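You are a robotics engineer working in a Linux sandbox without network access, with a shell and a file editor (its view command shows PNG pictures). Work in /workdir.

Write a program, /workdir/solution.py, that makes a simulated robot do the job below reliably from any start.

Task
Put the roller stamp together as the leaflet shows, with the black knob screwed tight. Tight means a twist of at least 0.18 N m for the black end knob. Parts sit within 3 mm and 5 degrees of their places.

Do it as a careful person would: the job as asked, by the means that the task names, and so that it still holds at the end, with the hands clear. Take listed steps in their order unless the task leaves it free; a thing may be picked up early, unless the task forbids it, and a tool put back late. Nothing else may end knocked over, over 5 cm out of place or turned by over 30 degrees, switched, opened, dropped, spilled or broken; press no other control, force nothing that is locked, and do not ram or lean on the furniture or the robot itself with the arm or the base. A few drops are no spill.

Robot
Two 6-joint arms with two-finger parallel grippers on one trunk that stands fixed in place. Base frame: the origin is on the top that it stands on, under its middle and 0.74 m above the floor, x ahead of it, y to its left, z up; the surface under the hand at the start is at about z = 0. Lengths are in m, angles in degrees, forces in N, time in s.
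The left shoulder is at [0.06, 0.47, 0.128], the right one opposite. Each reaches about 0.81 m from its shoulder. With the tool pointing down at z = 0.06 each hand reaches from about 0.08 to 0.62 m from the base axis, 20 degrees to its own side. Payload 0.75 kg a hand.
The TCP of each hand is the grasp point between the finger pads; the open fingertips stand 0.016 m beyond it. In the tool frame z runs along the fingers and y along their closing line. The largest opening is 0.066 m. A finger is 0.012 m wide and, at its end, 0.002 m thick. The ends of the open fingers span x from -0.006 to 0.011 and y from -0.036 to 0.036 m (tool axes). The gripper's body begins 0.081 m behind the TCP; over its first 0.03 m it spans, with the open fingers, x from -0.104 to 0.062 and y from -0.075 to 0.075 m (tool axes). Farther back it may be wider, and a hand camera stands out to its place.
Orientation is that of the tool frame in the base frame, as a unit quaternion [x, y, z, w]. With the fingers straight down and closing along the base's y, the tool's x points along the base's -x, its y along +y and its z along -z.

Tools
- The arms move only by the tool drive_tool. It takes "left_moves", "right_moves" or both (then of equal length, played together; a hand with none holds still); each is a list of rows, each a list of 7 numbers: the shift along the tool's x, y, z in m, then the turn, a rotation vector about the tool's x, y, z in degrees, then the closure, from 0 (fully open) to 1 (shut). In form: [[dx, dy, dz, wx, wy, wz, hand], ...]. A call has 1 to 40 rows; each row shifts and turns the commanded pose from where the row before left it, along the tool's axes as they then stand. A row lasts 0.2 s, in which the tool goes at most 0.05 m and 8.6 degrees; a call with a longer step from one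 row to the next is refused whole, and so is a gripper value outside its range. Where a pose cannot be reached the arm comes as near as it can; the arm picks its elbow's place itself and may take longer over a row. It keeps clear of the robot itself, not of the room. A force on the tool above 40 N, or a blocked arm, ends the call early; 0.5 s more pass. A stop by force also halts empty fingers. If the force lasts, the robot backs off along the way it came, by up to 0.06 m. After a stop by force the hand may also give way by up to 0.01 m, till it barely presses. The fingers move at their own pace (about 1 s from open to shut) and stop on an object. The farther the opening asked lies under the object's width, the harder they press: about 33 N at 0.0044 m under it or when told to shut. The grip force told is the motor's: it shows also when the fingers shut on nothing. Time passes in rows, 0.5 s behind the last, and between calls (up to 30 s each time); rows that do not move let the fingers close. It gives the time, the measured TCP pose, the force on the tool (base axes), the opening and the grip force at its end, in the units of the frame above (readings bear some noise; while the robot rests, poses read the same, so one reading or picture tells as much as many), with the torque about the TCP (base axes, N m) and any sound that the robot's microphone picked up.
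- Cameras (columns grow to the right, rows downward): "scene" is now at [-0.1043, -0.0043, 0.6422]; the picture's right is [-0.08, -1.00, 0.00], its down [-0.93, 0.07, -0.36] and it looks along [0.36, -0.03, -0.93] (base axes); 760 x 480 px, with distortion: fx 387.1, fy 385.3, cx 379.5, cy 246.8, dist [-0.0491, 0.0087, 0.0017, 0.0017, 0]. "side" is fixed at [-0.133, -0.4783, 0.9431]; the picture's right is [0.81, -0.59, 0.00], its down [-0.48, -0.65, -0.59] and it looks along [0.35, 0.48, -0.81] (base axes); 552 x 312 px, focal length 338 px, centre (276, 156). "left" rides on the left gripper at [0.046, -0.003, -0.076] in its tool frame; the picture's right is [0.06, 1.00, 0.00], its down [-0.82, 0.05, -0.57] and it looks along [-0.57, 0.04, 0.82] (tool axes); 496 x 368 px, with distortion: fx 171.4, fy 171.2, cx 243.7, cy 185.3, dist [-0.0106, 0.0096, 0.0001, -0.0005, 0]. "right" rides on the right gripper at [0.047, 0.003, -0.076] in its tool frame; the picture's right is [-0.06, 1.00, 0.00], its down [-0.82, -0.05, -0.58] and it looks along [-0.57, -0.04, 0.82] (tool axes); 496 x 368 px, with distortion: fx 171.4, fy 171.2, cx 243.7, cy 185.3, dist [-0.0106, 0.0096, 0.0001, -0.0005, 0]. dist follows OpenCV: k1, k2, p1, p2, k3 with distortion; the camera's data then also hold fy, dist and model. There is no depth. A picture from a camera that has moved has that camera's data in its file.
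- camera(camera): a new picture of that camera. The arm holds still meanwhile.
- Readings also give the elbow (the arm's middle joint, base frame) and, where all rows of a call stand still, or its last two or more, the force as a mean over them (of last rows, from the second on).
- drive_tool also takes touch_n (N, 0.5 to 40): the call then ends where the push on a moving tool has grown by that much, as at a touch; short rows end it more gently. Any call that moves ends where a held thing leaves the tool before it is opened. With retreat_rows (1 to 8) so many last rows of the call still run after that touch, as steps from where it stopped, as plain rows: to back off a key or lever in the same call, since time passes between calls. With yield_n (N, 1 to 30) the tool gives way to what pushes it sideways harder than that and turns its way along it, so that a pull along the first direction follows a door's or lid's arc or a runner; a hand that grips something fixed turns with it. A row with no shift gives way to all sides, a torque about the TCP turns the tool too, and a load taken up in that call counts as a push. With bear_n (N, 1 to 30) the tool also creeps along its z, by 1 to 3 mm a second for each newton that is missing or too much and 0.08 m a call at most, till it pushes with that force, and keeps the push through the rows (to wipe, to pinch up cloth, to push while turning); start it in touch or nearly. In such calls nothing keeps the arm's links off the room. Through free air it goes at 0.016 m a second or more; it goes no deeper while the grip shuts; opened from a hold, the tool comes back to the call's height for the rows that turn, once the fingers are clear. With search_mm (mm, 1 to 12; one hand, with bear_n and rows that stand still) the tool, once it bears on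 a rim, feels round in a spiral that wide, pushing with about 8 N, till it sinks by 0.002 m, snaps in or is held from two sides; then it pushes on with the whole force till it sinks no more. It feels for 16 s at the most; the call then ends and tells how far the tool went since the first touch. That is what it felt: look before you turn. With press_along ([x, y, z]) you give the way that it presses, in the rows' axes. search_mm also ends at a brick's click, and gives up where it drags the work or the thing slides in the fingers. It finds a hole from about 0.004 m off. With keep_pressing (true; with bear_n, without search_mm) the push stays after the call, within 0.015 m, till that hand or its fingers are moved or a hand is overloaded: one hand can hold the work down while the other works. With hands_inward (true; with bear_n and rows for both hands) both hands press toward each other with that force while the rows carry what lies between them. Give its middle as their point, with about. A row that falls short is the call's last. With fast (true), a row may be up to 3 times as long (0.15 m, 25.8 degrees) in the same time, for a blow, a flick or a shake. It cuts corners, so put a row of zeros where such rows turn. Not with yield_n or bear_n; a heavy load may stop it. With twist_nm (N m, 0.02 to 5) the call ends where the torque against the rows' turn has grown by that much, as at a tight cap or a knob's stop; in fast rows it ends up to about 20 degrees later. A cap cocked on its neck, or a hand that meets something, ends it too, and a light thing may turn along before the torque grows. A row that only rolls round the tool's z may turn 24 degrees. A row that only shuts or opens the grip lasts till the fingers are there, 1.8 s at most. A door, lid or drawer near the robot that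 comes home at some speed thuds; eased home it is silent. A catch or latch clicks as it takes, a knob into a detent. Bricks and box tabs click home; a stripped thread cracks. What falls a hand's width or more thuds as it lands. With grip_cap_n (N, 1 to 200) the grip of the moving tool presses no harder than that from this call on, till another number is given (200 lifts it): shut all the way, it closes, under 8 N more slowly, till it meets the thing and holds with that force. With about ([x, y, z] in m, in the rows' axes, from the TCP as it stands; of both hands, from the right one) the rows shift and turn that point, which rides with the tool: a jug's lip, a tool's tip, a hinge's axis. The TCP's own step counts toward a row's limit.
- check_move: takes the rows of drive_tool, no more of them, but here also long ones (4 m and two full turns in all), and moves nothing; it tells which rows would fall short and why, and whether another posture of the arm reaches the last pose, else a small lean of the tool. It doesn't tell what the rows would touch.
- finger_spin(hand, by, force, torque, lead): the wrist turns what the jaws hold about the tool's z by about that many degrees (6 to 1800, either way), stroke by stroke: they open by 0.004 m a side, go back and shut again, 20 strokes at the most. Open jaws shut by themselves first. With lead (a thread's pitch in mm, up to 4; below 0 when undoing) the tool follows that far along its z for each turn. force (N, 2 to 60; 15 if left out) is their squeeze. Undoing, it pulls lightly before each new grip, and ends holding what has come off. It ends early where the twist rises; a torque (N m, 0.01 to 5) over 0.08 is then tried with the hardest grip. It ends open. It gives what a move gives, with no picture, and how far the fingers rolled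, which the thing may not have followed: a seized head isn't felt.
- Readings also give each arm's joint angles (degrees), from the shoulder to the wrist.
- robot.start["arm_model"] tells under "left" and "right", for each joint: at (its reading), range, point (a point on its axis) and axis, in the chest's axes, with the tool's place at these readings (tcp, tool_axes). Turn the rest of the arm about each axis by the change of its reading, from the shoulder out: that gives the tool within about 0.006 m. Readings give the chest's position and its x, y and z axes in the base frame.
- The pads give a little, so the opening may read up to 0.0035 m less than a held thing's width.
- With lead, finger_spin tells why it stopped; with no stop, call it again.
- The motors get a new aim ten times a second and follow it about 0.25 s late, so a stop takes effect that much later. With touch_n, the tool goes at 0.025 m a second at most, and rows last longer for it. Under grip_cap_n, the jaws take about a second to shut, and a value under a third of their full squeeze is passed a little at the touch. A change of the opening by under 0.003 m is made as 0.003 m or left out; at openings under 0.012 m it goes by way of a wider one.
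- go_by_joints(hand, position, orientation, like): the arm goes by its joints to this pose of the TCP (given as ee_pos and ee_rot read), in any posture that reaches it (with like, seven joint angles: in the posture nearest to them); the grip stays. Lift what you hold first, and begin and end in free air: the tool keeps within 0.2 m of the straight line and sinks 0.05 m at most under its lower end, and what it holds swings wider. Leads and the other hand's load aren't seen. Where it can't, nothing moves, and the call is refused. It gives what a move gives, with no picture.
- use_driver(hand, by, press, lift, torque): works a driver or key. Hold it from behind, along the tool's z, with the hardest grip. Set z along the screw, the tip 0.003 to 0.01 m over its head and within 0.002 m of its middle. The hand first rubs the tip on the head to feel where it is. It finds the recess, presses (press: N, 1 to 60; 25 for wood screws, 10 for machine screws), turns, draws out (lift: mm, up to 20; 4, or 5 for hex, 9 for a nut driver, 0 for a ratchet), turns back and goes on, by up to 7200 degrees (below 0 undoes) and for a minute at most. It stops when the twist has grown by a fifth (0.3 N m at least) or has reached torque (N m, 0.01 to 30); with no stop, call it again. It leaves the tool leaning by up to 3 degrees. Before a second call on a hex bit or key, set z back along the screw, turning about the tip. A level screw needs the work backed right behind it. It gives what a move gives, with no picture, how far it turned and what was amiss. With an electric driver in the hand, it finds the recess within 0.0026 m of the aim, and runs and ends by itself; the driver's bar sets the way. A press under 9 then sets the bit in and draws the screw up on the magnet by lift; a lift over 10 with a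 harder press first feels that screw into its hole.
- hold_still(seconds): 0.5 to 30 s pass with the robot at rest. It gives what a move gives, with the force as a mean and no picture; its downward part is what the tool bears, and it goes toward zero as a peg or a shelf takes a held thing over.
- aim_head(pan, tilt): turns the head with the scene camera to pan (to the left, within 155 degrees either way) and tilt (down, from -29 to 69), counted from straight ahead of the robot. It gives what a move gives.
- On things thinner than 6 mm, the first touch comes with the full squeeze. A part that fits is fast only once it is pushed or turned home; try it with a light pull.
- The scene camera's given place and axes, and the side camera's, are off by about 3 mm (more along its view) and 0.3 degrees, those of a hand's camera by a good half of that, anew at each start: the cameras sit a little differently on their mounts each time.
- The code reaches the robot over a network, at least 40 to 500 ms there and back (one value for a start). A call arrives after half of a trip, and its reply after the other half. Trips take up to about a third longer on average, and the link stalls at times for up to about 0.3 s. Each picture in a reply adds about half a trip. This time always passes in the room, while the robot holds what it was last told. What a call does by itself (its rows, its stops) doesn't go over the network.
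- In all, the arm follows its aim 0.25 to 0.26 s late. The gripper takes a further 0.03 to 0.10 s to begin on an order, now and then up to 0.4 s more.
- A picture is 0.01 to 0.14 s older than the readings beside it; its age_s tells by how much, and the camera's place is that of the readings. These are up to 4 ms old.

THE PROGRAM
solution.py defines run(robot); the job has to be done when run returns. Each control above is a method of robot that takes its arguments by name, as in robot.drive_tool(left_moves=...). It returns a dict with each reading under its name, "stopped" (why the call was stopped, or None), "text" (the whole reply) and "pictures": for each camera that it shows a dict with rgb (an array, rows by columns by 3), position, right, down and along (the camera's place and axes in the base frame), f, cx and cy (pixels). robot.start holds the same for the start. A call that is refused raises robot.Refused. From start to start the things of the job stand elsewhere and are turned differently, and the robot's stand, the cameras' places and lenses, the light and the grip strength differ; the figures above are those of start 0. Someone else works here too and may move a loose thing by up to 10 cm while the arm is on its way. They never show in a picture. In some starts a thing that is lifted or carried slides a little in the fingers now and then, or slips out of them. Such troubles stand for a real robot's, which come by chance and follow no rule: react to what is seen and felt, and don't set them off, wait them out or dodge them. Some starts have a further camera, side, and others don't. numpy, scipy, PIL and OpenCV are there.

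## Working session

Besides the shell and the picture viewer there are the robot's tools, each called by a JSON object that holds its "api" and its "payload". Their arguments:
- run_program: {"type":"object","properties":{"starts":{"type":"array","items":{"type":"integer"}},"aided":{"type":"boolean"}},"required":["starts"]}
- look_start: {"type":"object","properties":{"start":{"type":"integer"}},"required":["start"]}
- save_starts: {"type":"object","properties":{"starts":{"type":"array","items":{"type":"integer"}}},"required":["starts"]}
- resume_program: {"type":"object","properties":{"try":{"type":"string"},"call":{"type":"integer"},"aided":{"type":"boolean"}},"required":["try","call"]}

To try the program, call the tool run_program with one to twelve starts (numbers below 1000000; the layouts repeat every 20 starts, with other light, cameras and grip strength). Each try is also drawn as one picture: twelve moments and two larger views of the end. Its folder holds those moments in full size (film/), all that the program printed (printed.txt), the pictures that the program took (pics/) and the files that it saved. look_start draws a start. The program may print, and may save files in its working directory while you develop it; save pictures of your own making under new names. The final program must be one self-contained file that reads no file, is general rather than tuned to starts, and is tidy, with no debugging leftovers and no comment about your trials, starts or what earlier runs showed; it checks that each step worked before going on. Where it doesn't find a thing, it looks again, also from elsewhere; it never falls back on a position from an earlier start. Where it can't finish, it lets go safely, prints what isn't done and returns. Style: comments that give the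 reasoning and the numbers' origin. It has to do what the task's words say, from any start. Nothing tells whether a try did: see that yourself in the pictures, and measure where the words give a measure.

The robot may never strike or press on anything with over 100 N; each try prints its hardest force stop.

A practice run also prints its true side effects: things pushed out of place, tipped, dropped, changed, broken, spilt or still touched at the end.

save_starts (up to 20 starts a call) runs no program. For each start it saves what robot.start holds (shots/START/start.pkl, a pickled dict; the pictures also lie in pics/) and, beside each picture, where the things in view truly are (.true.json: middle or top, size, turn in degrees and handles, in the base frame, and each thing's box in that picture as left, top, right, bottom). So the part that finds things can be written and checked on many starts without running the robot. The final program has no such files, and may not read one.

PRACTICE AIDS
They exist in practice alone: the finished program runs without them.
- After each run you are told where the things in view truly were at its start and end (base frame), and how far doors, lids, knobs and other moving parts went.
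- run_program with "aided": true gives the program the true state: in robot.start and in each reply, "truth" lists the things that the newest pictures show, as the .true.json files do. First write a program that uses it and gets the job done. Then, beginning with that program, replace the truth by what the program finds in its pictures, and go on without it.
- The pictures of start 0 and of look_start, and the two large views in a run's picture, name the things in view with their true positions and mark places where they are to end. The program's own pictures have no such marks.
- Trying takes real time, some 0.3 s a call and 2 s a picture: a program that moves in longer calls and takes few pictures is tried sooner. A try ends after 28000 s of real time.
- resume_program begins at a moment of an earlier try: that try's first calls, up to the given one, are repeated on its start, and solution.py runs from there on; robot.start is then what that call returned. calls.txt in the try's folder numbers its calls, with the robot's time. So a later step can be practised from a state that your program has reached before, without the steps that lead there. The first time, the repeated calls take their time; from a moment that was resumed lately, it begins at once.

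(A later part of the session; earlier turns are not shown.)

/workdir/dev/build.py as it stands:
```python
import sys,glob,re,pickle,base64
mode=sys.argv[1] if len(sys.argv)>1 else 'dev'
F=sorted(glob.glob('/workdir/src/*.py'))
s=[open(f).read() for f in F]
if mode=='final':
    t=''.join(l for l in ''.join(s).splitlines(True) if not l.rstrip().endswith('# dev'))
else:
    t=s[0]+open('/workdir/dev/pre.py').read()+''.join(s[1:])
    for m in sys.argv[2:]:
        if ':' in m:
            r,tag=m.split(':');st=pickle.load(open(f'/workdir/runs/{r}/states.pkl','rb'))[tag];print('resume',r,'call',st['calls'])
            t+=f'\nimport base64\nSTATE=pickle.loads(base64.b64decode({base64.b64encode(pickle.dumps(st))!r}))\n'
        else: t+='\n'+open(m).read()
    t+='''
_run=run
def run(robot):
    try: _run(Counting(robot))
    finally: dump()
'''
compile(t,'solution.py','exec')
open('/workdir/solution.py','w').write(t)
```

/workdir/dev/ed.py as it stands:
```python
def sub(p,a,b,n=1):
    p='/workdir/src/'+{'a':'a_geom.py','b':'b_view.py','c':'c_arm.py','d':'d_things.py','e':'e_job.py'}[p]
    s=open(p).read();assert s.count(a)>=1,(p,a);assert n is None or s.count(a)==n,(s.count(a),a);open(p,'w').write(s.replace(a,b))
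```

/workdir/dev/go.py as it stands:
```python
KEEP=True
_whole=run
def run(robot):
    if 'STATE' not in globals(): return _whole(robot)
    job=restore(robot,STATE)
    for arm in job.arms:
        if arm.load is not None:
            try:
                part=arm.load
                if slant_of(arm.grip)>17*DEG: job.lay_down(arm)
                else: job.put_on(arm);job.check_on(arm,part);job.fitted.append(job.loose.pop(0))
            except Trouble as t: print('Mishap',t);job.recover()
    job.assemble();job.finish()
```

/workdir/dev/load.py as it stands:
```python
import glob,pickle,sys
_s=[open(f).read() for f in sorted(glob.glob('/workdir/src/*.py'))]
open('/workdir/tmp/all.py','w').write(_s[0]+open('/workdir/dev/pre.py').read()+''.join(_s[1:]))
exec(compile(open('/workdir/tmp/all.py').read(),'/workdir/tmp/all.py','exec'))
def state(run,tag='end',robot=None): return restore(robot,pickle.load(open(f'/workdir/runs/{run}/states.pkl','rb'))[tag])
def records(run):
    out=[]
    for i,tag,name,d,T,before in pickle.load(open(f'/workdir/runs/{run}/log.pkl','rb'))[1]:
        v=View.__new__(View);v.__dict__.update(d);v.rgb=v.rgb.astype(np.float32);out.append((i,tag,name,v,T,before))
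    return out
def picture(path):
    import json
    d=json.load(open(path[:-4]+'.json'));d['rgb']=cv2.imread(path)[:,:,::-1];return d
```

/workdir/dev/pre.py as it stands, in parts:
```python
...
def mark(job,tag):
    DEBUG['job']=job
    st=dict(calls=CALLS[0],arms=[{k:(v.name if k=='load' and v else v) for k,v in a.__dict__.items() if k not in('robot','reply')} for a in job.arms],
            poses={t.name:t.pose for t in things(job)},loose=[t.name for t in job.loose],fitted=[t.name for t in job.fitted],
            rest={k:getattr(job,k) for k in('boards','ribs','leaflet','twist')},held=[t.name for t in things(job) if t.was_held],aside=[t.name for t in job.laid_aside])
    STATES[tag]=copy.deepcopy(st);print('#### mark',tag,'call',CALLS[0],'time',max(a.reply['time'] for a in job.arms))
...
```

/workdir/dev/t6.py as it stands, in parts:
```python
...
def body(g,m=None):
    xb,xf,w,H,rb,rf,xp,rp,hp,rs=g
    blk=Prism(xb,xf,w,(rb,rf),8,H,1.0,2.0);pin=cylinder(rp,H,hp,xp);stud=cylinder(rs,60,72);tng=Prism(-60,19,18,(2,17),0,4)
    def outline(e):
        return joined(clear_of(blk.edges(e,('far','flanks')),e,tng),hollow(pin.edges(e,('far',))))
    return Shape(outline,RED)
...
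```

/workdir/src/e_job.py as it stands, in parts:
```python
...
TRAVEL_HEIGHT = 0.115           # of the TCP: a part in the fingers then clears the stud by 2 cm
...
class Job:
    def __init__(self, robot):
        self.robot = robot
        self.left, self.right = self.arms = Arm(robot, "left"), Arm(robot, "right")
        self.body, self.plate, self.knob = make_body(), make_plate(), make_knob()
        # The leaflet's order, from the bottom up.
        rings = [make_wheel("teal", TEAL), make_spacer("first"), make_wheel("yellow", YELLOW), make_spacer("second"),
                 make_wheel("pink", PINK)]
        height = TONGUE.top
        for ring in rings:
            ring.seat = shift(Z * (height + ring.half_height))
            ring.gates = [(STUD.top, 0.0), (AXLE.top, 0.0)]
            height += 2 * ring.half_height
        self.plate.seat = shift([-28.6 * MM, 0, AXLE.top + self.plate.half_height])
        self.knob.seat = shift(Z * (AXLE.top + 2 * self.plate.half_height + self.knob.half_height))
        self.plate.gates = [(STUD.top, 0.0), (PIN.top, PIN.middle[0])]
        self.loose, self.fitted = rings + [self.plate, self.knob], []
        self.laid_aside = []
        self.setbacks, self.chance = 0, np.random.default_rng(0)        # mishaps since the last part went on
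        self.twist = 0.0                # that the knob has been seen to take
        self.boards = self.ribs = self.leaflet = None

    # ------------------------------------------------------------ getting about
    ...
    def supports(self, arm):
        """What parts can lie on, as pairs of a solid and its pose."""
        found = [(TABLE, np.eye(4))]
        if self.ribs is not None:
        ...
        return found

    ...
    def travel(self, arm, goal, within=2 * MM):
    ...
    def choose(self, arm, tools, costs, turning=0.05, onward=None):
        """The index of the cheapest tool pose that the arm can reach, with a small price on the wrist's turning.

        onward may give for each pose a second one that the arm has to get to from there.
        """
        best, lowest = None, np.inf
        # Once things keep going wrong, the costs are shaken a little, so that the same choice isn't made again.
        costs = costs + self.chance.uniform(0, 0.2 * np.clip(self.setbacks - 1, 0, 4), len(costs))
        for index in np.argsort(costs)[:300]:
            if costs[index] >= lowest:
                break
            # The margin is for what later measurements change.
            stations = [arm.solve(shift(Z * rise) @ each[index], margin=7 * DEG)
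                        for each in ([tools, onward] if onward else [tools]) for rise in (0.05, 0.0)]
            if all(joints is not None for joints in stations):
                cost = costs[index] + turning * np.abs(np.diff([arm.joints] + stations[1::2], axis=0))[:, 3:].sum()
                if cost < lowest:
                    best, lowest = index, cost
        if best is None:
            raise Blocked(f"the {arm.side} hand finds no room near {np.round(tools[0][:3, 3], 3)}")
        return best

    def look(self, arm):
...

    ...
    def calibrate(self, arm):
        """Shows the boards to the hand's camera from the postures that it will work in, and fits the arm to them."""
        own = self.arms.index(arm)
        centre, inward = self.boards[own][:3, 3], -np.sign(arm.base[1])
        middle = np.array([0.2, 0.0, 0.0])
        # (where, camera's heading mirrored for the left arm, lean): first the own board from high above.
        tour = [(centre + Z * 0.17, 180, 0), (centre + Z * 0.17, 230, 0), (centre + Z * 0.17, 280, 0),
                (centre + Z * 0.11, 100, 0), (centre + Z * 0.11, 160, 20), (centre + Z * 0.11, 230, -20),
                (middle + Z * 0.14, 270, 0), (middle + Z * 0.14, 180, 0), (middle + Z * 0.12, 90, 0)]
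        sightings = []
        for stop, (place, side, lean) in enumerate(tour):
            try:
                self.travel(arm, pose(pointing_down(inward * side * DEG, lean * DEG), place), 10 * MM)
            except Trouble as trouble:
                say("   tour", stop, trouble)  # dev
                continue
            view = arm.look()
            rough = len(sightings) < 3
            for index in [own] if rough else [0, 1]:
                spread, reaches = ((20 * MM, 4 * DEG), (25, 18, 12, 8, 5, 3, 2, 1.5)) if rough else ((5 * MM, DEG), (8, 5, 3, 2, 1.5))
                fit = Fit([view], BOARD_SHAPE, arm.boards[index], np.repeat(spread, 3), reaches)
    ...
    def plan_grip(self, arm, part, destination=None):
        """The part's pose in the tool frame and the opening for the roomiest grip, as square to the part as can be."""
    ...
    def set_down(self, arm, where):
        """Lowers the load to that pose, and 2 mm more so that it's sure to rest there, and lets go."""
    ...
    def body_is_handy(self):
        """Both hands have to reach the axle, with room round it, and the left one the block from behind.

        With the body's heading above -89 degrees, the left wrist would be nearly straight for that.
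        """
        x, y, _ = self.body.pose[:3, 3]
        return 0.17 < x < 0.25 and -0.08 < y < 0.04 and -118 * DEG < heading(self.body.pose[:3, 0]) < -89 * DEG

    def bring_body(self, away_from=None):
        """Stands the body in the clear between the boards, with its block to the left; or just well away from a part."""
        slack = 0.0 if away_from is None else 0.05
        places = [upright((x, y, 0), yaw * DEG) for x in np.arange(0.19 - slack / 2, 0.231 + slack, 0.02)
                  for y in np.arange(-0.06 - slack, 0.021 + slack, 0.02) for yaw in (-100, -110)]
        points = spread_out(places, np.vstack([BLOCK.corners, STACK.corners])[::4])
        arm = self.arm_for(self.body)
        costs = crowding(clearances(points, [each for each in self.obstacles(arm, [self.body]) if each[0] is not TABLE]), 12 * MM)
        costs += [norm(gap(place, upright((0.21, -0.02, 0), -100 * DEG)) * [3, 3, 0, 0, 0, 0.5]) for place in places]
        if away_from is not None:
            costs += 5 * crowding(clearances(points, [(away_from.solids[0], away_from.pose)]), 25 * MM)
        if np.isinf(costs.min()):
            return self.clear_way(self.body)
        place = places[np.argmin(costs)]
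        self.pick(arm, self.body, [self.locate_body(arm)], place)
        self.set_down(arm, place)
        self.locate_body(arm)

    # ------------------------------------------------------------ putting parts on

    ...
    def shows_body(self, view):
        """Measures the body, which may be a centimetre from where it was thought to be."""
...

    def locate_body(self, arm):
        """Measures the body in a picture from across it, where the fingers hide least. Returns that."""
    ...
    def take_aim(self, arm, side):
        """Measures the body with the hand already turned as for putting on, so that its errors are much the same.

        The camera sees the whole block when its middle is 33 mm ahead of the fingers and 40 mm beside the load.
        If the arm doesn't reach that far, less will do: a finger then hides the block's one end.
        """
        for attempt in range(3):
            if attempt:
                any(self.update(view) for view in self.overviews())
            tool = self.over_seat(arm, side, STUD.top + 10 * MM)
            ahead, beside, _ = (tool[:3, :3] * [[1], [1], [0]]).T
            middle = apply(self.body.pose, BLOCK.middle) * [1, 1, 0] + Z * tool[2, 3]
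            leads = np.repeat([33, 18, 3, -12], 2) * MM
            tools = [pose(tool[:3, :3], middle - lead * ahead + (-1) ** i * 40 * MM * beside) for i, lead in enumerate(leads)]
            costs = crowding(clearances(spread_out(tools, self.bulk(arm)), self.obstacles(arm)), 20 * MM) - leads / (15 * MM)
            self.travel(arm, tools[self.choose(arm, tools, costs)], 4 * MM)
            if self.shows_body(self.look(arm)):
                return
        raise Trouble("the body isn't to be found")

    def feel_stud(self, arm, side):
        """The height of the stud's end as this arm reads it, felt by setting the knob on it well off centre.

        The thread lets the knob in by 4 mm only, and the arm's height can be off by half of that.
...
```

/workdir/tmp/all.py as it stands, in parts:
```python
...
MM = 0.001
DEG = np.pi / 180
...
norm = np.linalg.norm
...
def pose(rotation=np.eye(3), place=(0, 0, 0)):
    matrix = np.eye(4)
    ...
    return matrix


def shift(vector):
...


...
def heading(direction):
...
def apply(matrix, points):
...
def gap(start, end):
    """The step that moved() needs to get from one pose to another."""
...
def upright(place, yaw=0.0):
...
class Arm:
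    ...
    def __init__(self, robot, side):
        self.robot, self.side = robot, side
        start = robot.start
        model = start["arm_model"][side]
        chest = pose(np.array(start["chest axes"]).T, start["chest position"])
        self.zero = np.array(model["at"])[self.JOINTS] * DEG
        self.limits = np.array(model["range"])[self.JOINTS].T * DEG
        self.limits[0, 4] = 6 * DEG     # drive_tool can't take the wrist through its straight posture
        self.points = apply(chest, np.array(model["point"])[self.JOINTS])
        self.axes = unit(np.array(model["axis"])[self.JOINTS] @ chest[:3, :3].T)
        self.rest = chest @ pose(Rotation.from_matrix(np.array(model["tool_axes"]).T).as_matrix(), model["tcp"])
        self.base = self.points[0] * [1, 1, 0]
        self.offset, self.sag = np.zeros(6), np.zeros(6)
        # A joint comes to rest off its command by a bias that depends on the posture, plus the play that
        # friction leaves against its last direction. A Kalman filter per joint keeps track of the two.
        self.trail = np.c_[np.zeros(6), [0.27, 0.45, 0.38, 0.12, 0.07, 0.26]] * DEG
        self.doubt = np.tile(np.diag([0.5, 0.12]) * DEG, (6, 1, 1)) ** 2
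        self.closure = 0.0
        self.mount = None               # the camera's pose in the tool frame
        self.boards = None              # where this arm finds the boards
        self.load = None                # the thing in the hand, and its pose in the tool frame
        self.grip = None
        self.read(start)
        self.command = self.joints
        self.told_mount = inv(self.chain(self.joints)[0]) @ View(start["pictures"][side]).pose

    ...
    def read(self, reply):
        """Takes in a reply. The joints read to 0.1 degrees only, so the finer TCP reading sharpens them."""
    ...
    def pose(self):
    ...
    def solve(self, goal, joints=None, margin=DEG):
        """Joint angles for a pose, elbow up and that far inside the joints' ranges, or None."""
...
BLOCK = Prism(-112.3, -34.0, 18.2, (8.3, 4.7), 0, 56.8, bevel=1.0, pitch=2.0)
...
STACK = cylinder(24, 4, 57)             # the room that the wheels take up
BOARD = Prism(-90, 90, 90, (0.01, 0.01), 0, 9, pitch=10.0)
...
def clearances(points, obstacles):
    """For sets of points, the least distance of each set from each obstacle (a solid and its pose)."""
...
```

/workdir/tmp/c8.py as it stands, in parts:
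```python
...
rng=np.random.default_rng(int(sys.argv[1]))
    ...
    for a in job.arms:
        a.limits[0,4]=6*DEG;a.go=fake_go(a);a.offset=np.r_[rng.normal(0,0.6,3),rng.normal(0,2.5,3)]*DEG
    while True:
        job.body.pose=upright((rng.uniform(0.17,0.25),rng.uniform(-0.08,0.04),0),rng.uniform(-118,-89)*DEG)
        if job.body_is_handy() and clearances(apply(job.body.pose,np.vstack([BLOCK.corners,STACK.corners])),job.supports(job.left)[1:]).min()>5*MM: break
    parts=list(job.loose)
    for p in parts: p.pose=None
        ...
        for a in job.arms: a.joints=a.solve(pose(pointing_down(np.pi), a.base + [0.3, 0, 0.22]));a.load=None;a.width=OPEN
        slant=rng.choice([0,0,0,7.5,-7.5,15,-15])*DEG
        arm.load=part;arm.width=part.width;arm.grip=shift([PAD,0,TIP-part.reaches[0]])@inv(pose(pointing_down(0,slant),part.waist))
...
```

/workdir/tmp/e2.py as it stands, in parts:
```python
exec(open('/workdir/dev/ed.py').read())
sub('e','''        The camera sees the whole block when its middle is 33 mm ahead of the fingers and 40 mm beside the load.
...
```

```bash
cd /workdir; cat > tmp/e3.py <<'EOF'
exec(open('/workdir/dev/ed.py').read())
sub('c','''        self.limits[0, 4] = 6 * DEG     # drive_tool can't take the wrist through its straight posture
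''','''        self.limits[0, [2, 4]] = 15 * DEG, 6 * DEG      # drive_tool can't work with the elbow or the wrist straight
''')
sub('e','''            # The margin is for what later measurements change.
            stations = [arm.solve(shift(Z * rise) @ each[index], margin=7 * DEG)
                        for each in ([tools, onward] if onward else [tools]) for rise in (0.05, 0.0)]
''','''            # The hand comes to it from above. The margin is for what later measurements change.
            goals = [tools[index]] + ([onward[index]] if onward else [])
            stations = [arm.solve(shift(Z * rise) @ goal, margin=7 * DEG)
                        for goal in goals for rise in (max(TRAVEL_HEIGHT - goal[2, 3], 0), 0)]
''')
EOF
python tmp/e3.py; sed -i 's/a.limits\[0,4\]=6\*DEG;/a.limits[0,[2,4]]=15*DEG,6*DEG;/' tmp/c8.py
(timeout 550 python tmp/c8.py 1 60 > tmp/o1.txt 2>&1 &  timeout 550 python tmp/c8.py 2 60 > tmp/o2.txt 2>&1; wait); cat tmp/o1.txt tmp/o2.txt | wc -l; cat tmp/o1.txt tmp/o2.txt | cut -c1-150 | grep -v "slant -*15" | sort -k6,6 -k7,7 | head -70
```

```text
51
024_start0 body [223.  11.] -110 right first spacer slant -7 aim 168 the right hand finds no room near [0.27 0.03 0.1 ]
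029_start19 body [244.  32.] -101 right first spacer slant 0 aim 180 the right hand finds no room near [0.29 0.06 0.1 ]
031_start18 body [222.  30.] -108 right first spacer slant 0 aim 192 the right hand finds no room near [0.28 0.06 0.1 ]
029_start19 body [244.  32.] -101 right knob slant 0 aim 180 the right hand finds no room near [0.29 0.06 0.1 ]
031_start15 body [207.  21.] -105 right knob slant -7 aim 192 the right hand finds no room near [0.26 0.06 0.1 ]
031_start15 body [216.  40.] -109 right knob slant 0 aim 192 the right hand finds no room near [0.28 0.07 0.1 ]
031_start18 body [222.  30.] -108 right knob slant 0 aim 192 the right hand finds no room near [0.28 0.06 0.1 ]
024_start4 body [215.  19.] -110 right pink wheel slant -7 aim 168 the right hand finds no room near [0.26 0.04 0.1 ]
029_start19 body [244.  32.] -101 right pink wheel slant 0 aim 180 the right hand finds no room near [0.29 0.06 0.1 ]
031_start18 body [249.  39.] -110 right pink wheel slant 0 aim 168 the right hand finds no room near [0.29 0.06 0.1 ]
024_start0 body [178.  33.] -96 right side plate slant 0 aim 0 the right hand finds no room near [0.15 0.14 0.1 ]
024_start0 body [223.  11.] -110 right side plate slant 7 aim 0 the right hand finds no room near [0.22 0.12 0.1 ]
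024_start4 body [215.  19.] -110 right side plate slant 0 aim 0 the right hand finds no room near [0.21 0.13 0.1 ]
028_start5 body [180.  30.] -99 right side plate slant 7 aim 0 the right hand finds no room near [0.16 0.14 0.1 ]
028_start6 body [208.  28.] -105 right side plate slant 0 aim 0 the right hand finds no room near [0.2  0.14 0.1 ]
029_start11 body [222.  -9.] -108 right side plate slant 7 aim 0 the right hand finds no room near [0.21 0.1  0.1 ]
031_start15 body [216.  40.] -109 right side plate slant 0 aim 0 the right hand finds no room near [0.21 0.15 0.1 ]
031_start16 body [233.  30.] -99 right side plate slant 0 aim 0 the right hand finds no room near [0.21 0.14 0.1 ]
031_start16 body [238.  -3.] -106 right side plate slant 7 aim 0 the right hand finds no room near [0.23 0.11 0.1 ]
031_start2 body [195.   8.] -115 right side plate slant 7 aim 0 the right hand finds no room near [0.2  0.12 0.1 ]
031_start2 body [211.  36.] -111 right side plate slant 0 aim 0 the right hand finds no room near [0.21 0.15 0.1 ]
031_start7 body [200.  24.] -109 right side plate slant 7 aim 0 the right hand finds no room near [0.2  0.14 0.1 ]
031_start15 body [207.  21.] -105 right teal wheel slant -7 aim 192 the right hand finds no room near [0.26 0.06 0.1 ]
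031_start16 body [233.  30.] -99 right teal wheel slant -7 aim 192 the right hand finds no room near [0.29 0.07 0.1 ]
031_start16 body [240.  24.] -105 right teal wheel slant -7 aim 192 the right hand finds no room near [0.3  0.06 0.1 ]
031_start2 body [211.  36.] -111 right teal wheel slant -7 aim 168 the right hand finds no room near [0.25 0.06 0.1 ]
```

```bash
cd /workdir; cat > tmp/c9.py <<'EOF'
exec(open('/workdir/dev/load.py').read())
import json
for s in range(20):
    T={}
    for f in glob.glob(f'/workdir/shots/{s}/pics/*.true.json'):
        d=json.load(open(f))
        for t in (d if isinstance(d,list) else d.get('things',d)): T[t['name']]=t
    B=[upright(np.r_[T[n]['centre'][:2],0],T[n]['yaw']*DEG) for n in('wheel board','spacer board')]
    o=f"{s:2d} boards {(B[0][:2,3]/MM).round()} {(B[1][:2,3]/MM).round()} "
    for y in (-0.04,-0.02,0,0.02):
        o+=f'| y {y}: '
        for x in (0.17,0.19,0.21,0.23):
            pts=apply(upright((x,y,0),-100*DEG),np.vstack([BLOCK.corners,STACK.corners]))
            o+='%3d '%min(99,clearances(pts,[(BOARD,b) for b in B]).min()/MM)
    print(o)
EOF
python tmp/c9.py
```

```text
 0 boards [268. 234.] [ 242. -193.] | y -0.04:  47  44  41  39 | y -0.02:  57  56  54  53 | y 0:  37  36  34  33 | y 0.02:  17  16  14  13 
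 1 boards [262. 225.] [ 254. -256.] | y -0.04:  69  67  65  64 | y -0.02:  49  47  45  44 | y 0:  29  27  25  24 | y 0.02:   9   7   5   4 
 2 boards [216. 302.] [ 205. -193.] | y -0.04:  33  36  38  40 | y -0.02:  53  55  58  60 | y 0:  73  75  78  80 | y 0.02:  67  72  76  80 
 3 boards [224. 194.] [ 214. -286.] | y -0.04:  29  30  31  32 | y -0.02:   9  10  11  12 | y 0:   0   0   0   0 | y 0.02:   0   0   0   0 
 4 boards [263. 231.] [ 268. -220.] | y -0.04:  53  46  43  47 | y -0.02:  55  53  51  50 | y 0:  35  33  31  30 | y 0.02:  15  13  12  10 
 5 boards [154. 266.] [ 160. -241.] | y -0.04:  72  66  62  63 | y -0.02:  85  85  82  83 | y 0:  65  68  70  73 | y 0.02:  45  48  51  53 
 6 boards [241. 233.] [ 243. -231.] | y -0.04:  76  74  72  69 | y -0.02:  56  54  52  50 | y 0:  36  34  32  30 | y 0.02:  16  14  12  10 
 7 boards [257. 256.] [ 274. -262.] | y -0.04:  81  83  86  89 | y -0.02:  61  63  66  69 | y 0:  41  43  46  49 | y 0.02:  21  24  26  29 
 8 boards [264. 228.] [ 266. -235.] | y -0.04:  71  69  68  66 | y -0.02:  51  49  48  47 | y 0:  31  29  28  27 | y 0.02:  11   9   8   7 
 9 boards [207. 262.] [ 241. -206.] | y -0.04:  54  53  52  52 | y -0.02:  74  73  72  72 | y 0:  57  58  60  61 | y 0.02:  37  38  40  41 
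10 boards [216. 232.] [ 213. -224.] | y -0.04:  56  61  60  54 | y -0.02:  37  41  46  50 | y 0:  17  22  26  31 | y 0.02:   0   2   7  11 
11 boards [247. 283.] [ 262. -254.] | y -0.04:  99  99  99  99 | y -0.02:  82  84  89  93 | y 0:  62  65  69  74 | y 0.02:  42  45  50  54 
12 boards [219. 268.] [ 238. -225.] | y -0.04:  73  72  71  71 | y -0.02:  74  78  82  85 | y 0:  54  58  62  66 | y 0.02:  35  38  42  46 
13 boards [237. 197.] [ 251. -281.] | y -0.04:  42  39  35  32 | y -0.02:  23  19  16  12 | y 0:   3   0   0   0 | y 0.02:   0   0   0   0 Traceback (most recent call last):
  File "/workdir/tmp/c9.py", line 8, in <module>
    B=[upright(np.r_[T[n]['centre'][:2],0],T[n]['yaw']*DEG) for n in('wheel board','spacer board')]
                     ~^^^
KeyError: 'wheel board'
```

```bash
cd /workdir; cat > tmp/e4.py <<'EOF'
exec(open('/workdir/dev/ed.py').read())
sub('e','''        sightings = []
        for stop, (place, side, lean) in enumerate(tour):
            try:
''','''        detour = [(place + Z * 0.03, side + 25, lean) for place, side, lean in tour]
        sightings, miss = [], np.inf
        for stop, (place, side, lean) in enumerate(tour + detour):
            if stop >= len(tour) and len(sightings) >= 7:
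                break
            try:
''')
sub('e','''        """Both hands have to reach the axle, with room round it, and the left one the block from behind.

        With the body's heading above -89 degrees, the left wrist would be nearly straight for that.
        """
        x, y, _ = self.body.pose[:3, 3]
        return 0.17 < x < 0.25 and -0.08 < y < 0.04 and -118 * DEG < heading(self.body.pose[:3, 0]) < -89 * DEG

    def bring_body(self, away_from=None):
        """Stands the body in the clear between the boards, with its block to the left; or just well away from a part."""
        slack = 0.0 if away_from is None else 0.05
        places = [upright((x, y, 0), yaw * DEG) for x in np.arange(0.19 - slack / 2, 0.231 + slack, 0.02)
                  for y in np.arange(-0.06 - slack, 0.021 + slack, 0.02) for yaw in (-100, -110)]
''','''        if self.workplace is None:
            return False
        astray = gap(self.workplace, self.body.pose)
        return norm(astray[:2]) < 20 * MM and abs(astray[5]) < 10 * DEG

    def bring_body(self, away_from=None):
        """Stands the body in the clear between the boards, with its block to the left; or just well away from a part.

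        Both hands have to reach the axle from above, which they do only near the middle, and the left one
        the block from behind. With the body's heading above -90 degrees, its wrist would be straight for that.
        """
        slack = 0.0 if away_from is None else 0.06
        places = [upright((x, y, 0), -100 * DEG) for x in np.arange(0.19 - slack / 3, 0.211 + slack, 0.02)
                  for y in np.arange(-0.06 - slack, 0.021 + slack, 0.01)]
''')
sub('e','''        costs += [norm(gap(place, upright((0.21, -0.02, 0), -100 * DEG)) * [3, 3, 0, 0, 0, 0.5]) for place in places]
''','''        costs += [10 * norm(place[:2, 3] - [0.205, -0.025]) for place in places]
''')
sub('e','''        self.set_down(arm, place)
        self.locate_body(arm)
''','''        self.set_down(arm, place)
        self.workplace = place if away_from is None else None
        self.locate_body(arm)
''')
sub('e','''        self.boards = self.ribs = self.leaflet = None
''','''        self.boards = self.ribs = self.leaflet = self.workplace = None
''')
sub('e','''np.repeat([33, 18, 3, -12], 2)''','''np.repeat([33, 18, 3, -12, -27], 2)''')
EOF
python tmp/e4.py; sed -i "s/('boards','ribs','leaflet','twist')/('boards','ribs','leaflet','twist','workplace')/" dev/pre.py
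python - <<'EOF'
s=open('/workdir/tmp/c8.py').read()
a=s.index("    while True:");b=s.index("    parts=list")
s=s[:a]+'''    a_=rng.uniform(0,6.28);r_=0.02*np.sqrt(rng.uniform())
    job.body.pose=upright((rng.choice([0.19,0.21])+r_*np.cos(a_),rng.uniform(-0.06,0.02)+r_*np.sin(a_),0),rng.uniform(-110,-90)*DEG)
    if clearances(apply(job.body.pose,np.vstack([BLOCK.corners,STACK.corners])),job.supports(job.left)[1:]).min()<5*MM: continue
'''+s[b:]
s=s.replace("rng.choice([0,0,0,7.5,-7.5,15,-15])","rng.choice([0,0,3,-3,7.5,-7.5])")
open('/workdir/tmp/c8.py','w').write(s)
EOF
(timeout 560 python tmp/c8.py 1 130 > tmp/o1.txt 2>&1 &  timeout 560 python tmp/c8.py 2 130 > tmp/o2.txt 2>&1; wait); cat tmp/o1.txt tmp/o2.txt | wc -l; cat tmp/o1.txt tmp/o2.txt | cut -c1-150 | sort -k6,6 -k7,7 | head -70
```

```text
20
028_start5 body [191.  33.] -90 right first spacer slant -3 aim 180 the right hand finds no room near [0.23 0.07 0.1 ]
028_start6 body [181.  29.] -108 right first spacer slant -7 aim 168 the right hand finds no room near [0.22 0.05 0.1 ]
029_start11 body [175.  14.] -100 right first spacer slant -7 aim 192 the right hand finds no room near [0.23 0.05 0.1 ]
031_start7 body [189.  28.] -104 right first spacer slant -7 aim 192 the right hand finds no room near [0.24 0.07 0.1 ]
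031_start7 body [219.  26.] -94 right first spacer slant -3 aim 180 the right hand finds no room near [0.26 0.06 0.1 ]
029_start11 body [205.  11.] -107 right knob slant -7 aim 168 the right hand finds no room near [0.25 0.03 0.1 ]
031_start16 body [179.  21.] -108 right knob slant 3 aim 168 the right hand finds no room near [0.22 0.04 0.1 ]
031_start7 body [189.  28.] -104 right knob slant -3 aim 192 the right hand finds no room near [0.24 0.07 0.1 ]
028_start5 body [191.  33.] -90 right pink wheel slant -3 aim 180 the right hand finds no room near [0.23 0.07 0.1 ]
028_start6 body [181.  29.] -108 right pink wheel slant 0 aim 168 the right hand finds no room near [0.22 0.05 0.1 ]
029_start11 body [175.  14.] -100 right pink wheel slant -7 aim 192 the right hand finds no room near [0.23 0.05 0.1 ]
031_start2 body [201.  35.] -90 right pink wheel slant -7 aim 180 the right hand finds no room near [0.24 0.07 0.1 ]
028_start5 body [191.  33.] -90 right side plate slant -7 aim 180 the right hand finds no room near [0.23 0.07 0.1 ]
029_start19 body [193.  23.] -103 right side plate slant 7 aim 0 the right hand finds no room near [0.18 0.14 0.1 ]
031_start2 body [203.  22.] -98 right side plate slant 7 aim 0 the right hand finds no room near [0.18 0.13 0.1 ]
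031_start7 body [189.  28.] -104 right side plate slant 7 aim 0 the right hand finds no room near [0.17 0.14 0.1 ]
028_start5 body [219.   4.] -94 right teal wheel slant -7 aim 180 the right hand finds no room near [0.26 0.04 0.1 ]
031_start2 body [181.  21.] -104 right teal wheel slant -7 aim 192 the right hand finds no room near [0.24 0.06 0.1 ]
031_start2 body [201.  35.] -90 right teal wheel slant 0 aim 180 the right hand finds no room near [0.24 0.07 0.1 ]
031_start7 body [219.  26.] -94 right teal wheel slant -7 aim 180 the right hand finds no room near [0.26 0.06 0.1 ]
```

```bash
cd /workdir; cat > tmp/e5.py <<'EOF'
exec(open('/workdir/dev/ed.py').read())
sub('e','''            self.travel(arm, tools[self.choose(arm, tools, costs)], 4 * MM)
            if self.shows_body(self.look(arm)):
                return
''','''            try:
                self.travel(arm, tools[self.choose(arm, tools, costs)], 4 * MM)
            except Blocked:
                return self.locate_body(arm)
            view = self.look(arm)
            if self.shows_body(view):
                return view
''')
EOF
python tmp/e5.py; python dev/build.py dev dev/go.py; rm -rf tmp/src_032; cp -r src tmp/src_032; cat > tmp/c10.py <<'EOF'
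exec(open('/workdir/dev/load.py').read())
for r in ['031_start18','031_start15','031_start2','031_start7','031_start16','029_start19','029_start11','029_start14','028_start5','028_start6','024_start0','024_start4','024_start17']:
    job=state(r,'step 0')
    for a in job.arms: a.limits[0,[2,4]]=15*DEG,6*DEG
    job.park=lambda a:None;job.locate_body=lambda a:None;job.set_down=lambda a,p:None
    def pick(arm,part,views,place):
        print(r,arm.side,place[:2,3]/MM,end=' ');job.plan_grip(arm,part,place)
    job.pick=pick
    try: job.bring_body()
    except Trouble as t: print(t)
EOF
python tmp/c10.py
```

```text
031_start18 right [210. -30.]    grip: cost 0.07 tilt 0 open 0.0494 in hand 0
031_start15 left [190. -10.]    grip: cost 0.07 tilt 0 open 0.0494 in hand 0
031_start2 left [210. -20.]    grip: cost 0.07 tilt 0 open 0.0494 in hand 0
031_start7 left [210. -30.]    grip: cost 0.07 tilt 0 open 0.0494 in hand 0
031_start16 left [210. -20.]    grip: cost 0.07 tilt 0 open 0.0494 in hand 0
029_start19 left [210. -20.]    grip: cost 0.07 tilt 0 open 0.0494 in hand 0
029_start11 left [210. -30.]    grip: cost 0.07 tilt 0 open 0.0494 in hand 0
029_start14 left [210. -30.]    grip: cost 0.07 tilt 0 open 0.0494 in hand 0
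028_start5 left [210. -20.]    grip: cost 0.07 tilt 0 open 0.0494 in hand 0
028_start6 right [210. -30.]    grip: cost 0.07 tilt 0 open 0.0494 in hand 0
024_start0 left [210. -20.]    grip: cost 0.07 tilt 0 open 0.0494 in hand 0
024_start4 right [210. -30.]    grip: cost 0.07 tilt 0 open 0.0494 in hand 0
024_start17 right [210. -60.]    grip: cost 0.07 tilt 0 open 0.0494 in hand 0
```

{"api": "run_program", "payload": {"starts": [3,38,35,22,27,21,28,29,30,32,33], "aided": true}}

```text
start 3: the program ran to its end; ended at 818 s after 643 calls; force stops 0; side effects: none; picture: runs/032_start3/film.png
truly, at the start (base frame, m): roller stamp body middle [0.163, -0.046, 0.036], turned -125.0 degrees; teal dot wheel middle [0.24, 0.143, 0.015], turned -173.0 degrees; white spacer middle [0.21, -0.21, 0.013], turned -147.0 degrees; yellow star wheel middle [0.165, 0.263, 0.015], turned 140.0 degrees; white spacer middle [0.268, -0.371, 0.013], turned -12.0 degrees; pink heart wheel middle [0.139, 0.178, 0.015], turned 113.0 degrees; side plate middle [0.116, -0.27, 0.01], turned -51.0 degrees; black end knob middle [0.214, -0.309, 0.017], turned 75.0 degrees; spacer board middle [0.214, -0.286, 0.009], turned -86.0 degrees; wheel board middle [0.224, 0.194, 0.005], turned -88.0 degrees
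truly, at the end (base frame, m): roller stamp body middle [0.223, 0.014, 0.036], turned -96.0 degrees; teal dot wheel middle [0.218, -0.034, 0.01], turned 11.0 degrees; white spacer middle [0.218, -0.034, 0.02], turned -121.0 degrees; yellow star wheel middle [0.218, -0.034, 0.03], turned 13.0 degrees; white spacer middle [0.219, -0.034, 0.04], turned 98.0 degrees; pink heart wheel middle [0.218, -0.034, 0.05], turned -95.0 degrees; side plate middle [0.221, -0.006, 0.059], turned 85.0 degrees; black end knob middle [0.218, -0.034, 0.07], turned -62.0 degrees; spacer board middle [0.213, -0.285, 0.009], turned -86.0 degrees; wheel board middle [0.224, 0.194, 0.005], turned -88.0 degrees
.1  -0.  ]
   stroke 120 None [-0.07, 0.03, 0.13] [-0.6, -0.1, 1.1] [217.85 -37.03  83.46]
  [161] knob knob score 0.57 n 86 at [217.86 -38.05  71.55] tilt 0.1 | err [-1.14 -3.05 -0.45] true tilt 0 | moved [-0.   -1.17  0.16 -0.01  0.14 -0.02]
   stroke 119 None [0.15, -0.16, 0.14] [-2.6, -4.4, -0.5] [218.33 -37.58  83.08]
  [162] knob knob score 0.57 n 86 at [218.19 -37.66  71.  ] tilt 0.1 | err [-1.81 -2.66 -0.  ] true tilt 0 | moved [-0.13 -0.58 -0.23 -0.02  0.12 -0.01]
   stroke 119 None [0.01, 0.09, 0.12] [-1.1, -0.2, 0.7] [218.23 -36.87  82.75]
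  [163] knob knob score 0.57 n 86 at [218.18 -38.06  70.85] tilt 0.1 | err [-0.82 -3.06 -0.15] true tilt 0 | moved [-0.02 -0.83  0.18 -0.01  0.14 -0.02]
   stroke 120 None [0.03, -0.01, 0.06] [3.2, 9.2, 0.4] [215.25 -36.63  81.94]
  [164] knob knob score 0.55 n 86 at [215.39 -38.62  70.43] tilt 0.2 | err [-1.61 -2.62 -0.57] true tilt 0 | moved [ 0.08  0.1  -0.08  0.03  0.21 -0.  ]
   stroke 120 None [-0.01, -0.21, 0.14] [-0.6, 0.5, -0.2] [215.83 -38.35  82.74]
  [165] knob knob score 0.57 n 86 at [215.82 -38.77  70.15] tilt 0.0 | err [-1.18 -3.77  0.15] true tilt 0 | moved [-0.03 -0.56  0.06 -0.01  0.05 -0.  ]
   stroke 119 None [-0.17, 0.07, 0.12] [1.2, 4.8, -0.1] [216.94 -38.55  84.1 ]
  [166] knob knob score 0.54 n 86 at [217.07 -38.31  69.82] tilt 0.1 | err [-0.93 -3.31 -0.18] true tilt 0 | moved [ 0.1  -0.54 -0.   -0.04  0.13  0.01]
   stroke 48 stopped in row 5 (right hand): the torque grew by the amount asked; the commanded pose is now the measured one [-0.28, 0.0, -0.25] [1.6, 3.7, 1.6] [216.44 -37.49  82.27]
   tight: friction 0.09 [0.   0.   0.21 0.21 0.28 0.25 0.33] [-0.07, 0.05, -0.13] 0.0239
  [167] body body score 0.51 n 74 at [216.16 -37.09  -0.31] tilt 0.1 | err [-1.93 -4.35 -0.31] true tilt 0 yaw err -1.1 | moved [-1.49 -1.74 -0.29 -0.01 -0.03 -2.04] | [1.49 0.44 0.92 0.2  0.19 0.87]
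  [168] body body score 0.51 n 72 at [215.94 -37.07  -0.27] tilt 0.1 | err [-2.14 -4.33 -0.27] true tilt 0 yaw err -1.2 | moved [-0.21  0.02  0.03  0.    0.   -0.14] | [1.48 0.44 0.91 0.2  0.19 0.86]
  [169] seated side plate score 0.30 n 138 at [220.24  -8.95  60.34] tilt 0.7 | err [-0.76 -2.95  1.34] true tilt 0 yaw err -1.3 | moved [ 0.76 -0.29  1.13 -0.64 -0.07  0.92]
  [170] seated knob score 0.61 n 86 at [216.99 -36.32  69.6 ] tilt 0.9 | err [-1.01 -2.32 -0.4 ] true tilt 0 | moved [ 1.09  0.7  -0.13  0.29  0.87 -0.19]
Done: the stamp is together, and the knob took 0.28 N m.
#### mark end call 643 time 818.3

start 38: the program ran to its end; ended at 1351 s after 816 calls; force stops 0; side effects: none; picture: runs/032_start38/film.png
truly, at the start (base frame, m): roller stamp body middle [0.246, -0.038, 0.036], turned -99.0 degrees; teal dot wheel middle [0.239, 0.334, 0.015], turned 41.0 degrees; white spacer middle [0.212, -0.248, 0.013], turned -176.0 degrees; yellow star wheel middle [0.372, 0.317, 0.012], turned 45.0 degrees; white spacer middle [0.364, -0.326, 0.004], turned 7.0 degrees; pink heart wheel middle [0.33, 0.213, 0.015], turned -130.0 degrees; side plate middle [0.284, -0.194, 0.01], turned 49.0 degrees; black end knob middle [0.201, -0.299, 0.017], turned -102.0 degrees; spacer board middle [0.237, -0.286, 0.009], turned -100.0 degrees; wheel board middle [0.261, 0.261, 0.005], turned -99.0 degrees
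truly, at the end (base frame, m): roller stamp body middle [0.222, 0.017, 0.036], turned -102.0 degrees; teal dot wheel middle [0.212, -0.03, 0.01], turned 114.0 degrees; white spacer middle [0.212, -0.03, 0.02], turned -171.0 degrees; yellow star wheel middle [0.212, -0.03, 0.03], turned 117.0 degrees; white spacer middle [0.212, -0.03, 0.04], turned 58.0 degrees; pink heart wheel middle [0.212, -0.03, 0.05], turned -93.0 degrees; side plate middle [0.218, -0.003, 0.059], turned 79.0 degrees; black end knob middle [0.212, -0.03, 0.07], turned 139.0 degrees; spacer board middle [0.24, -0.286, 0.009], turned -100.0 degrees; wheel board middle [0.261, 0.26, 0.005], turned -99.0 degrees
 None [0.0, -0.02, 0.15] [1.3, 2.6, 3.4] [209.84 -29.32  83.62]
  [184] knob knob score 0.58 n 86 at [209.19 -30.24  72.98] tilt 0.1 | err [-4.81  1.76  0.98] true tilt 1 | moved [-0.62 -0.93 -0.28  0.03  0.14 -0.02]
   stroke 120 None [0.09, 0.02, 0.11] [2.2, 6.9, -0.7] [209.56 -29.13  85.09]
  [185] knob knob score 0.60 n 86 at [209.41 -29.93  72.85] tilt 0.1 | err [-4.59  2.07  0.85] true tilt 1 | moved [-0.16 -1.63  0.21  0.08 -0.08  0.  ]
   stroke 120 None [0.21, 0.0, 0.11] [-3.2, -10.2, 0.0] [212.32 -28.97  86.26]
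  [186] knob knob score 0.56 n 86 at [211.68 -29.56  72.33] tilt 0.1 | err [-4.32  1.44  0.33] true tilt 1 | moved [-0.67 -1.72 -0.19 -0.04 -0.04  0.02]
   stroke 120 None [0.02, 0.09, 0.09] [0.4, 5.4, 2.2] [209.38 -27.98  81.42]
  [187] knob knob score 0.52 n 77 at [208.65 -31.21  71.98] tilt 0.0 | err [-4.35  1.79  0.98] true tilt 1 | moved [-0.72 -1.67 -0.03 -0.03  0.   -0.02]
   stroke 120 None [0.14, 0.11, 0.11] [3.6, 10.7, 0.3] [207.05 -29.49  84.07]
  [188] knob knob score 0.55 n 86 at [207.44 -31.46  71.67] tilt 0.2 | err [-4.56  1.54  1.67] true tilt 1 | moved [ 0.38 -1.53  0.03  0.15  0.07 -0.03]
   stroke 120 None [0.25, 0.06, 0.1] [2.5, 7.1, -0.4] [205.47 -29.48  84.83]
  [189] knob knob score 0.55 n 86 at [207.83 -31.21  71.17] tilt 0.1 | err [-4.17  1.79  1.17] true tilt 1 | moved [ 2.36 -0.5  -0.17  0.03  0.11 -0.  ]
   stroke 30 stopped in row 3 (right hand): the torque grew by the amount asked; the commanded pose is now the measured one [-0.16, 0.03, -0.35] [1.5, 4.3, 2.6] [209.54 -30.35  84.87]
   tight: friction 0.09 [0.   0.   0.16 0.12 0.13 0.11 0.11 0.02 0.08 0.13 0.25 0.25 0.25 0.29] [-0.05, 0.02, -0.28] 0.0242
  [190] body body score 0.57 n 110 at [208.95 -28.     0.19] tilt 0.1 | err [-3.28  0.97  0.19] true tilt 0 yaw err 1.2 | moved [-3.86  2.74  0.45  0.03 -0.07  1.39] | [0.26 0.4  0.89 0.2  0.17 0.18]
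  [191] body body score 0.57 n 110 at [208.95 -27.99   0.18] tilt 0.1 | err [-3.28  0.98  0.18] true tilt 0 yaw err 1.2 | moved [ 0.    0.01 -0.01  0.    0.    0.01] | [0.26 0.4  0.89 0.2  0.17 0.18]
  [192] seated side plate score 0.36 n 138 at [213.86  -0.95  59.06] tilt 0.9 | err [-4.14  2.05  0.06] true tilt 0 yaw err 0.4 | moved [-0.39 -1.06 -0.63  0.83 -0.1   0.17]
  [193] seated knob score 0.59 n 86 at [207.67 -27.46  71.13] tilt 0.7 | err [-4.33  2.54  1.13] true tilt 0 | moved [-1.21  0.53  0.94  0.61  0.34 -0.14]
Done: the stamp is together, and the knob took 0.26 N m.
#### mark end call 816 time 1350.5

start 35: the program ran to its end; ended at 1011 s after 626 calls; force stops 0; side effects: none; picture: runs/032_start35/film.png
truly, at the start (base frame, m): roller stamp body middle [0.236, 0.054, 0.036], turned 51.0 degrees; teal dot wheel middle [0.282, 0.215, 0.015], turned 77.0 degrees; white spacer middle [0.132, -0.156, 0.013], turned -121.0 degrees; yellow star wheel middle [0.183, 0.381, 0.015], turned -79.0 degrees; white spacer middle [0.195, -0.203, 0.013], turned -140.0 degrees; pink heart wheel middle [0.136, 0.284, 0.015], turned -21.0 degrees; side plate middle [0.313, -0.175, 0.016], turned -12.0 degrees; black end knob middle [0.203, -0.11, 0.017], turned 64.0 degrees; roller stamp leaflet middle [0.472, -0.087, 0.133], turned -90.0 degrees; spacer board middle [0.231, -0.15, 0.009], turned -60.0 degrees; wheel board middle [0.222, 0.308, 0.005], turned -96.0 degrees
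truly, at the end (base frame, m): roller stamp body middle [0.201, 0.037, 0.036], turned -100.0 degrees; teal dot wheel middle [0.192, -0.011, 0.01], turned 44.0 degrees; white spacer middle [0.192, -0.011, 0.04], turned -64.0 degrees; yellow star wheel middle [0.192, -0.011, 0.03], turned -36.0 degrees; white spacer middle [0.192, -0.011, 0.02], turned -125.0 degrees; pink heart wheel middle [0.192, -0.011, 0.05], turned -169.0 degrees; side plate middle [0.197, 0.017, 0.059], turned -100.0 degrees; black end knob middle [0.192, -0.011, 0.07], turned 69.0 degrees; wheel board middle [0.222, 0.307, 0.005], turned -96.0 degrees; spacer board middle [0.231, -0.15, 0.009], turned -60.0 degrees; roller stamp leaflet middle [0.472, -0.087, 0.133], turned -90.0 degrees
oke 119 None [0.09, 0.19, 0.13] [-1.4, -7.8, -0.9] [193.54 -11.91  83.98]
  [155] knob knob score 0.56 n 86 at [193.4  -11.07  71.8 ] tilt 0.1 | err [-0.6  -0.07  0.8 ] true tilt 0 | moved [-0.04 -0.54 -0.18  0.01  0.14 -0.  ]
   stroke 119 None [-0.2, 0.1, 0.18] [3.7, 9.5, 0.4] [192.8  -11.66  84.81]
  [156] knob knob score 0.57 n 86 at [192.64 -11.58  71.5 ] tilt 0.2 | err [-0.36 -0.58  0.5 ] true tilt 0 | moved [-0.18 -0.43  0.03  0.04  0.16 -0.01]
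   stroke 119 None [0.09, 0.2, 0.11] [1.1, 2.8, -0.5] [191.99 -11.28  85.3 ]
  [157] knob knob score 0.56 n 86 at [192.13 -11.83  71.18] tilt 0.2 | err [-0.87 -0.83  0.18] true tilt 0 | moved [ 0.1  -0.41  0.01  0.07  0.2   0.  ]
   stroke 119 None [-0.16, 0.1, 0.15] [-0.3, 1.9, 2.1] [192.58 -12.24  80.87]
  [158] knob knob score 0.56 n 86 at [192.57 -12.15  70.82] tilt 0.1 | err [-0.43 -1.15  0.82] true tilt 0 | moved [ 0.04 -0.6  -0.03  0.02  0.14 -0.02]
   stroke 119 None [-0.07, 0.15, 0.18] [-1.2, -3.3, -0.2] [193.35 -11.55  83.04]
  [159] knob knob score 0.62 n 86 at [193.08 -11.85  70.51] tilt 0.1 | err [-0.92 -0.85  0.51] true tilt 0 | moved [-0.18 -0.69  0.03  0.    0.07 -0.  ]
   stroke 120 None [0.12, 0.06, 0.17] [1.3, 5.1, -0.7] [191.28 -11.6   82.11]
  [160] knob knob score 0.58 n 86 at [191.68 -12.01  70.4 ] tilt 0.2 | err [-0.32 -0.01  0.4 ] true tilt 0 | moved [ 0.38  0.13  0.22  0.15  0.1  -0.01]
   stroke 28 stopped in row 3 (right hand): the torque grew by the amount asked; the commanded pose is now the measured one [-0.13, 0.08, -0.35] [1.6, 3.6, 3.0] [190.89 -12.18  82.74]
   tight: friction 0.10 [0.   0.   0.23 0.19 0.2  0.18 0.18 0.13 0.15 0.23 0.28 0.33] [0.12, 0.05, -0.34] 0.0238
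  [161] body body score 0.56 n 76 at [191.17 -12.17  -0.1 ] tilt 0.0 | err [-1.67 -2.88 -0.1 ] true tilt 0 yaw err -0.4 | moved [-1.57 -5.38 -0.03 -0.02 -0.02 -1.51] | [1.39 0.37 0.89 0.19 0.19 0.8 ]
  [162] body body score 0.56 n 72 at [191.21 -12.19  -0.07] tilt 0.0 | err [-1.63 -2.9  -0.07] true tilt 0 yaw err -0.3 | moved [ 0.04 -0.02  0.04 -0.    0.    0.02] | [1.31 0.37 0.88 0.19 0.19 0.75]
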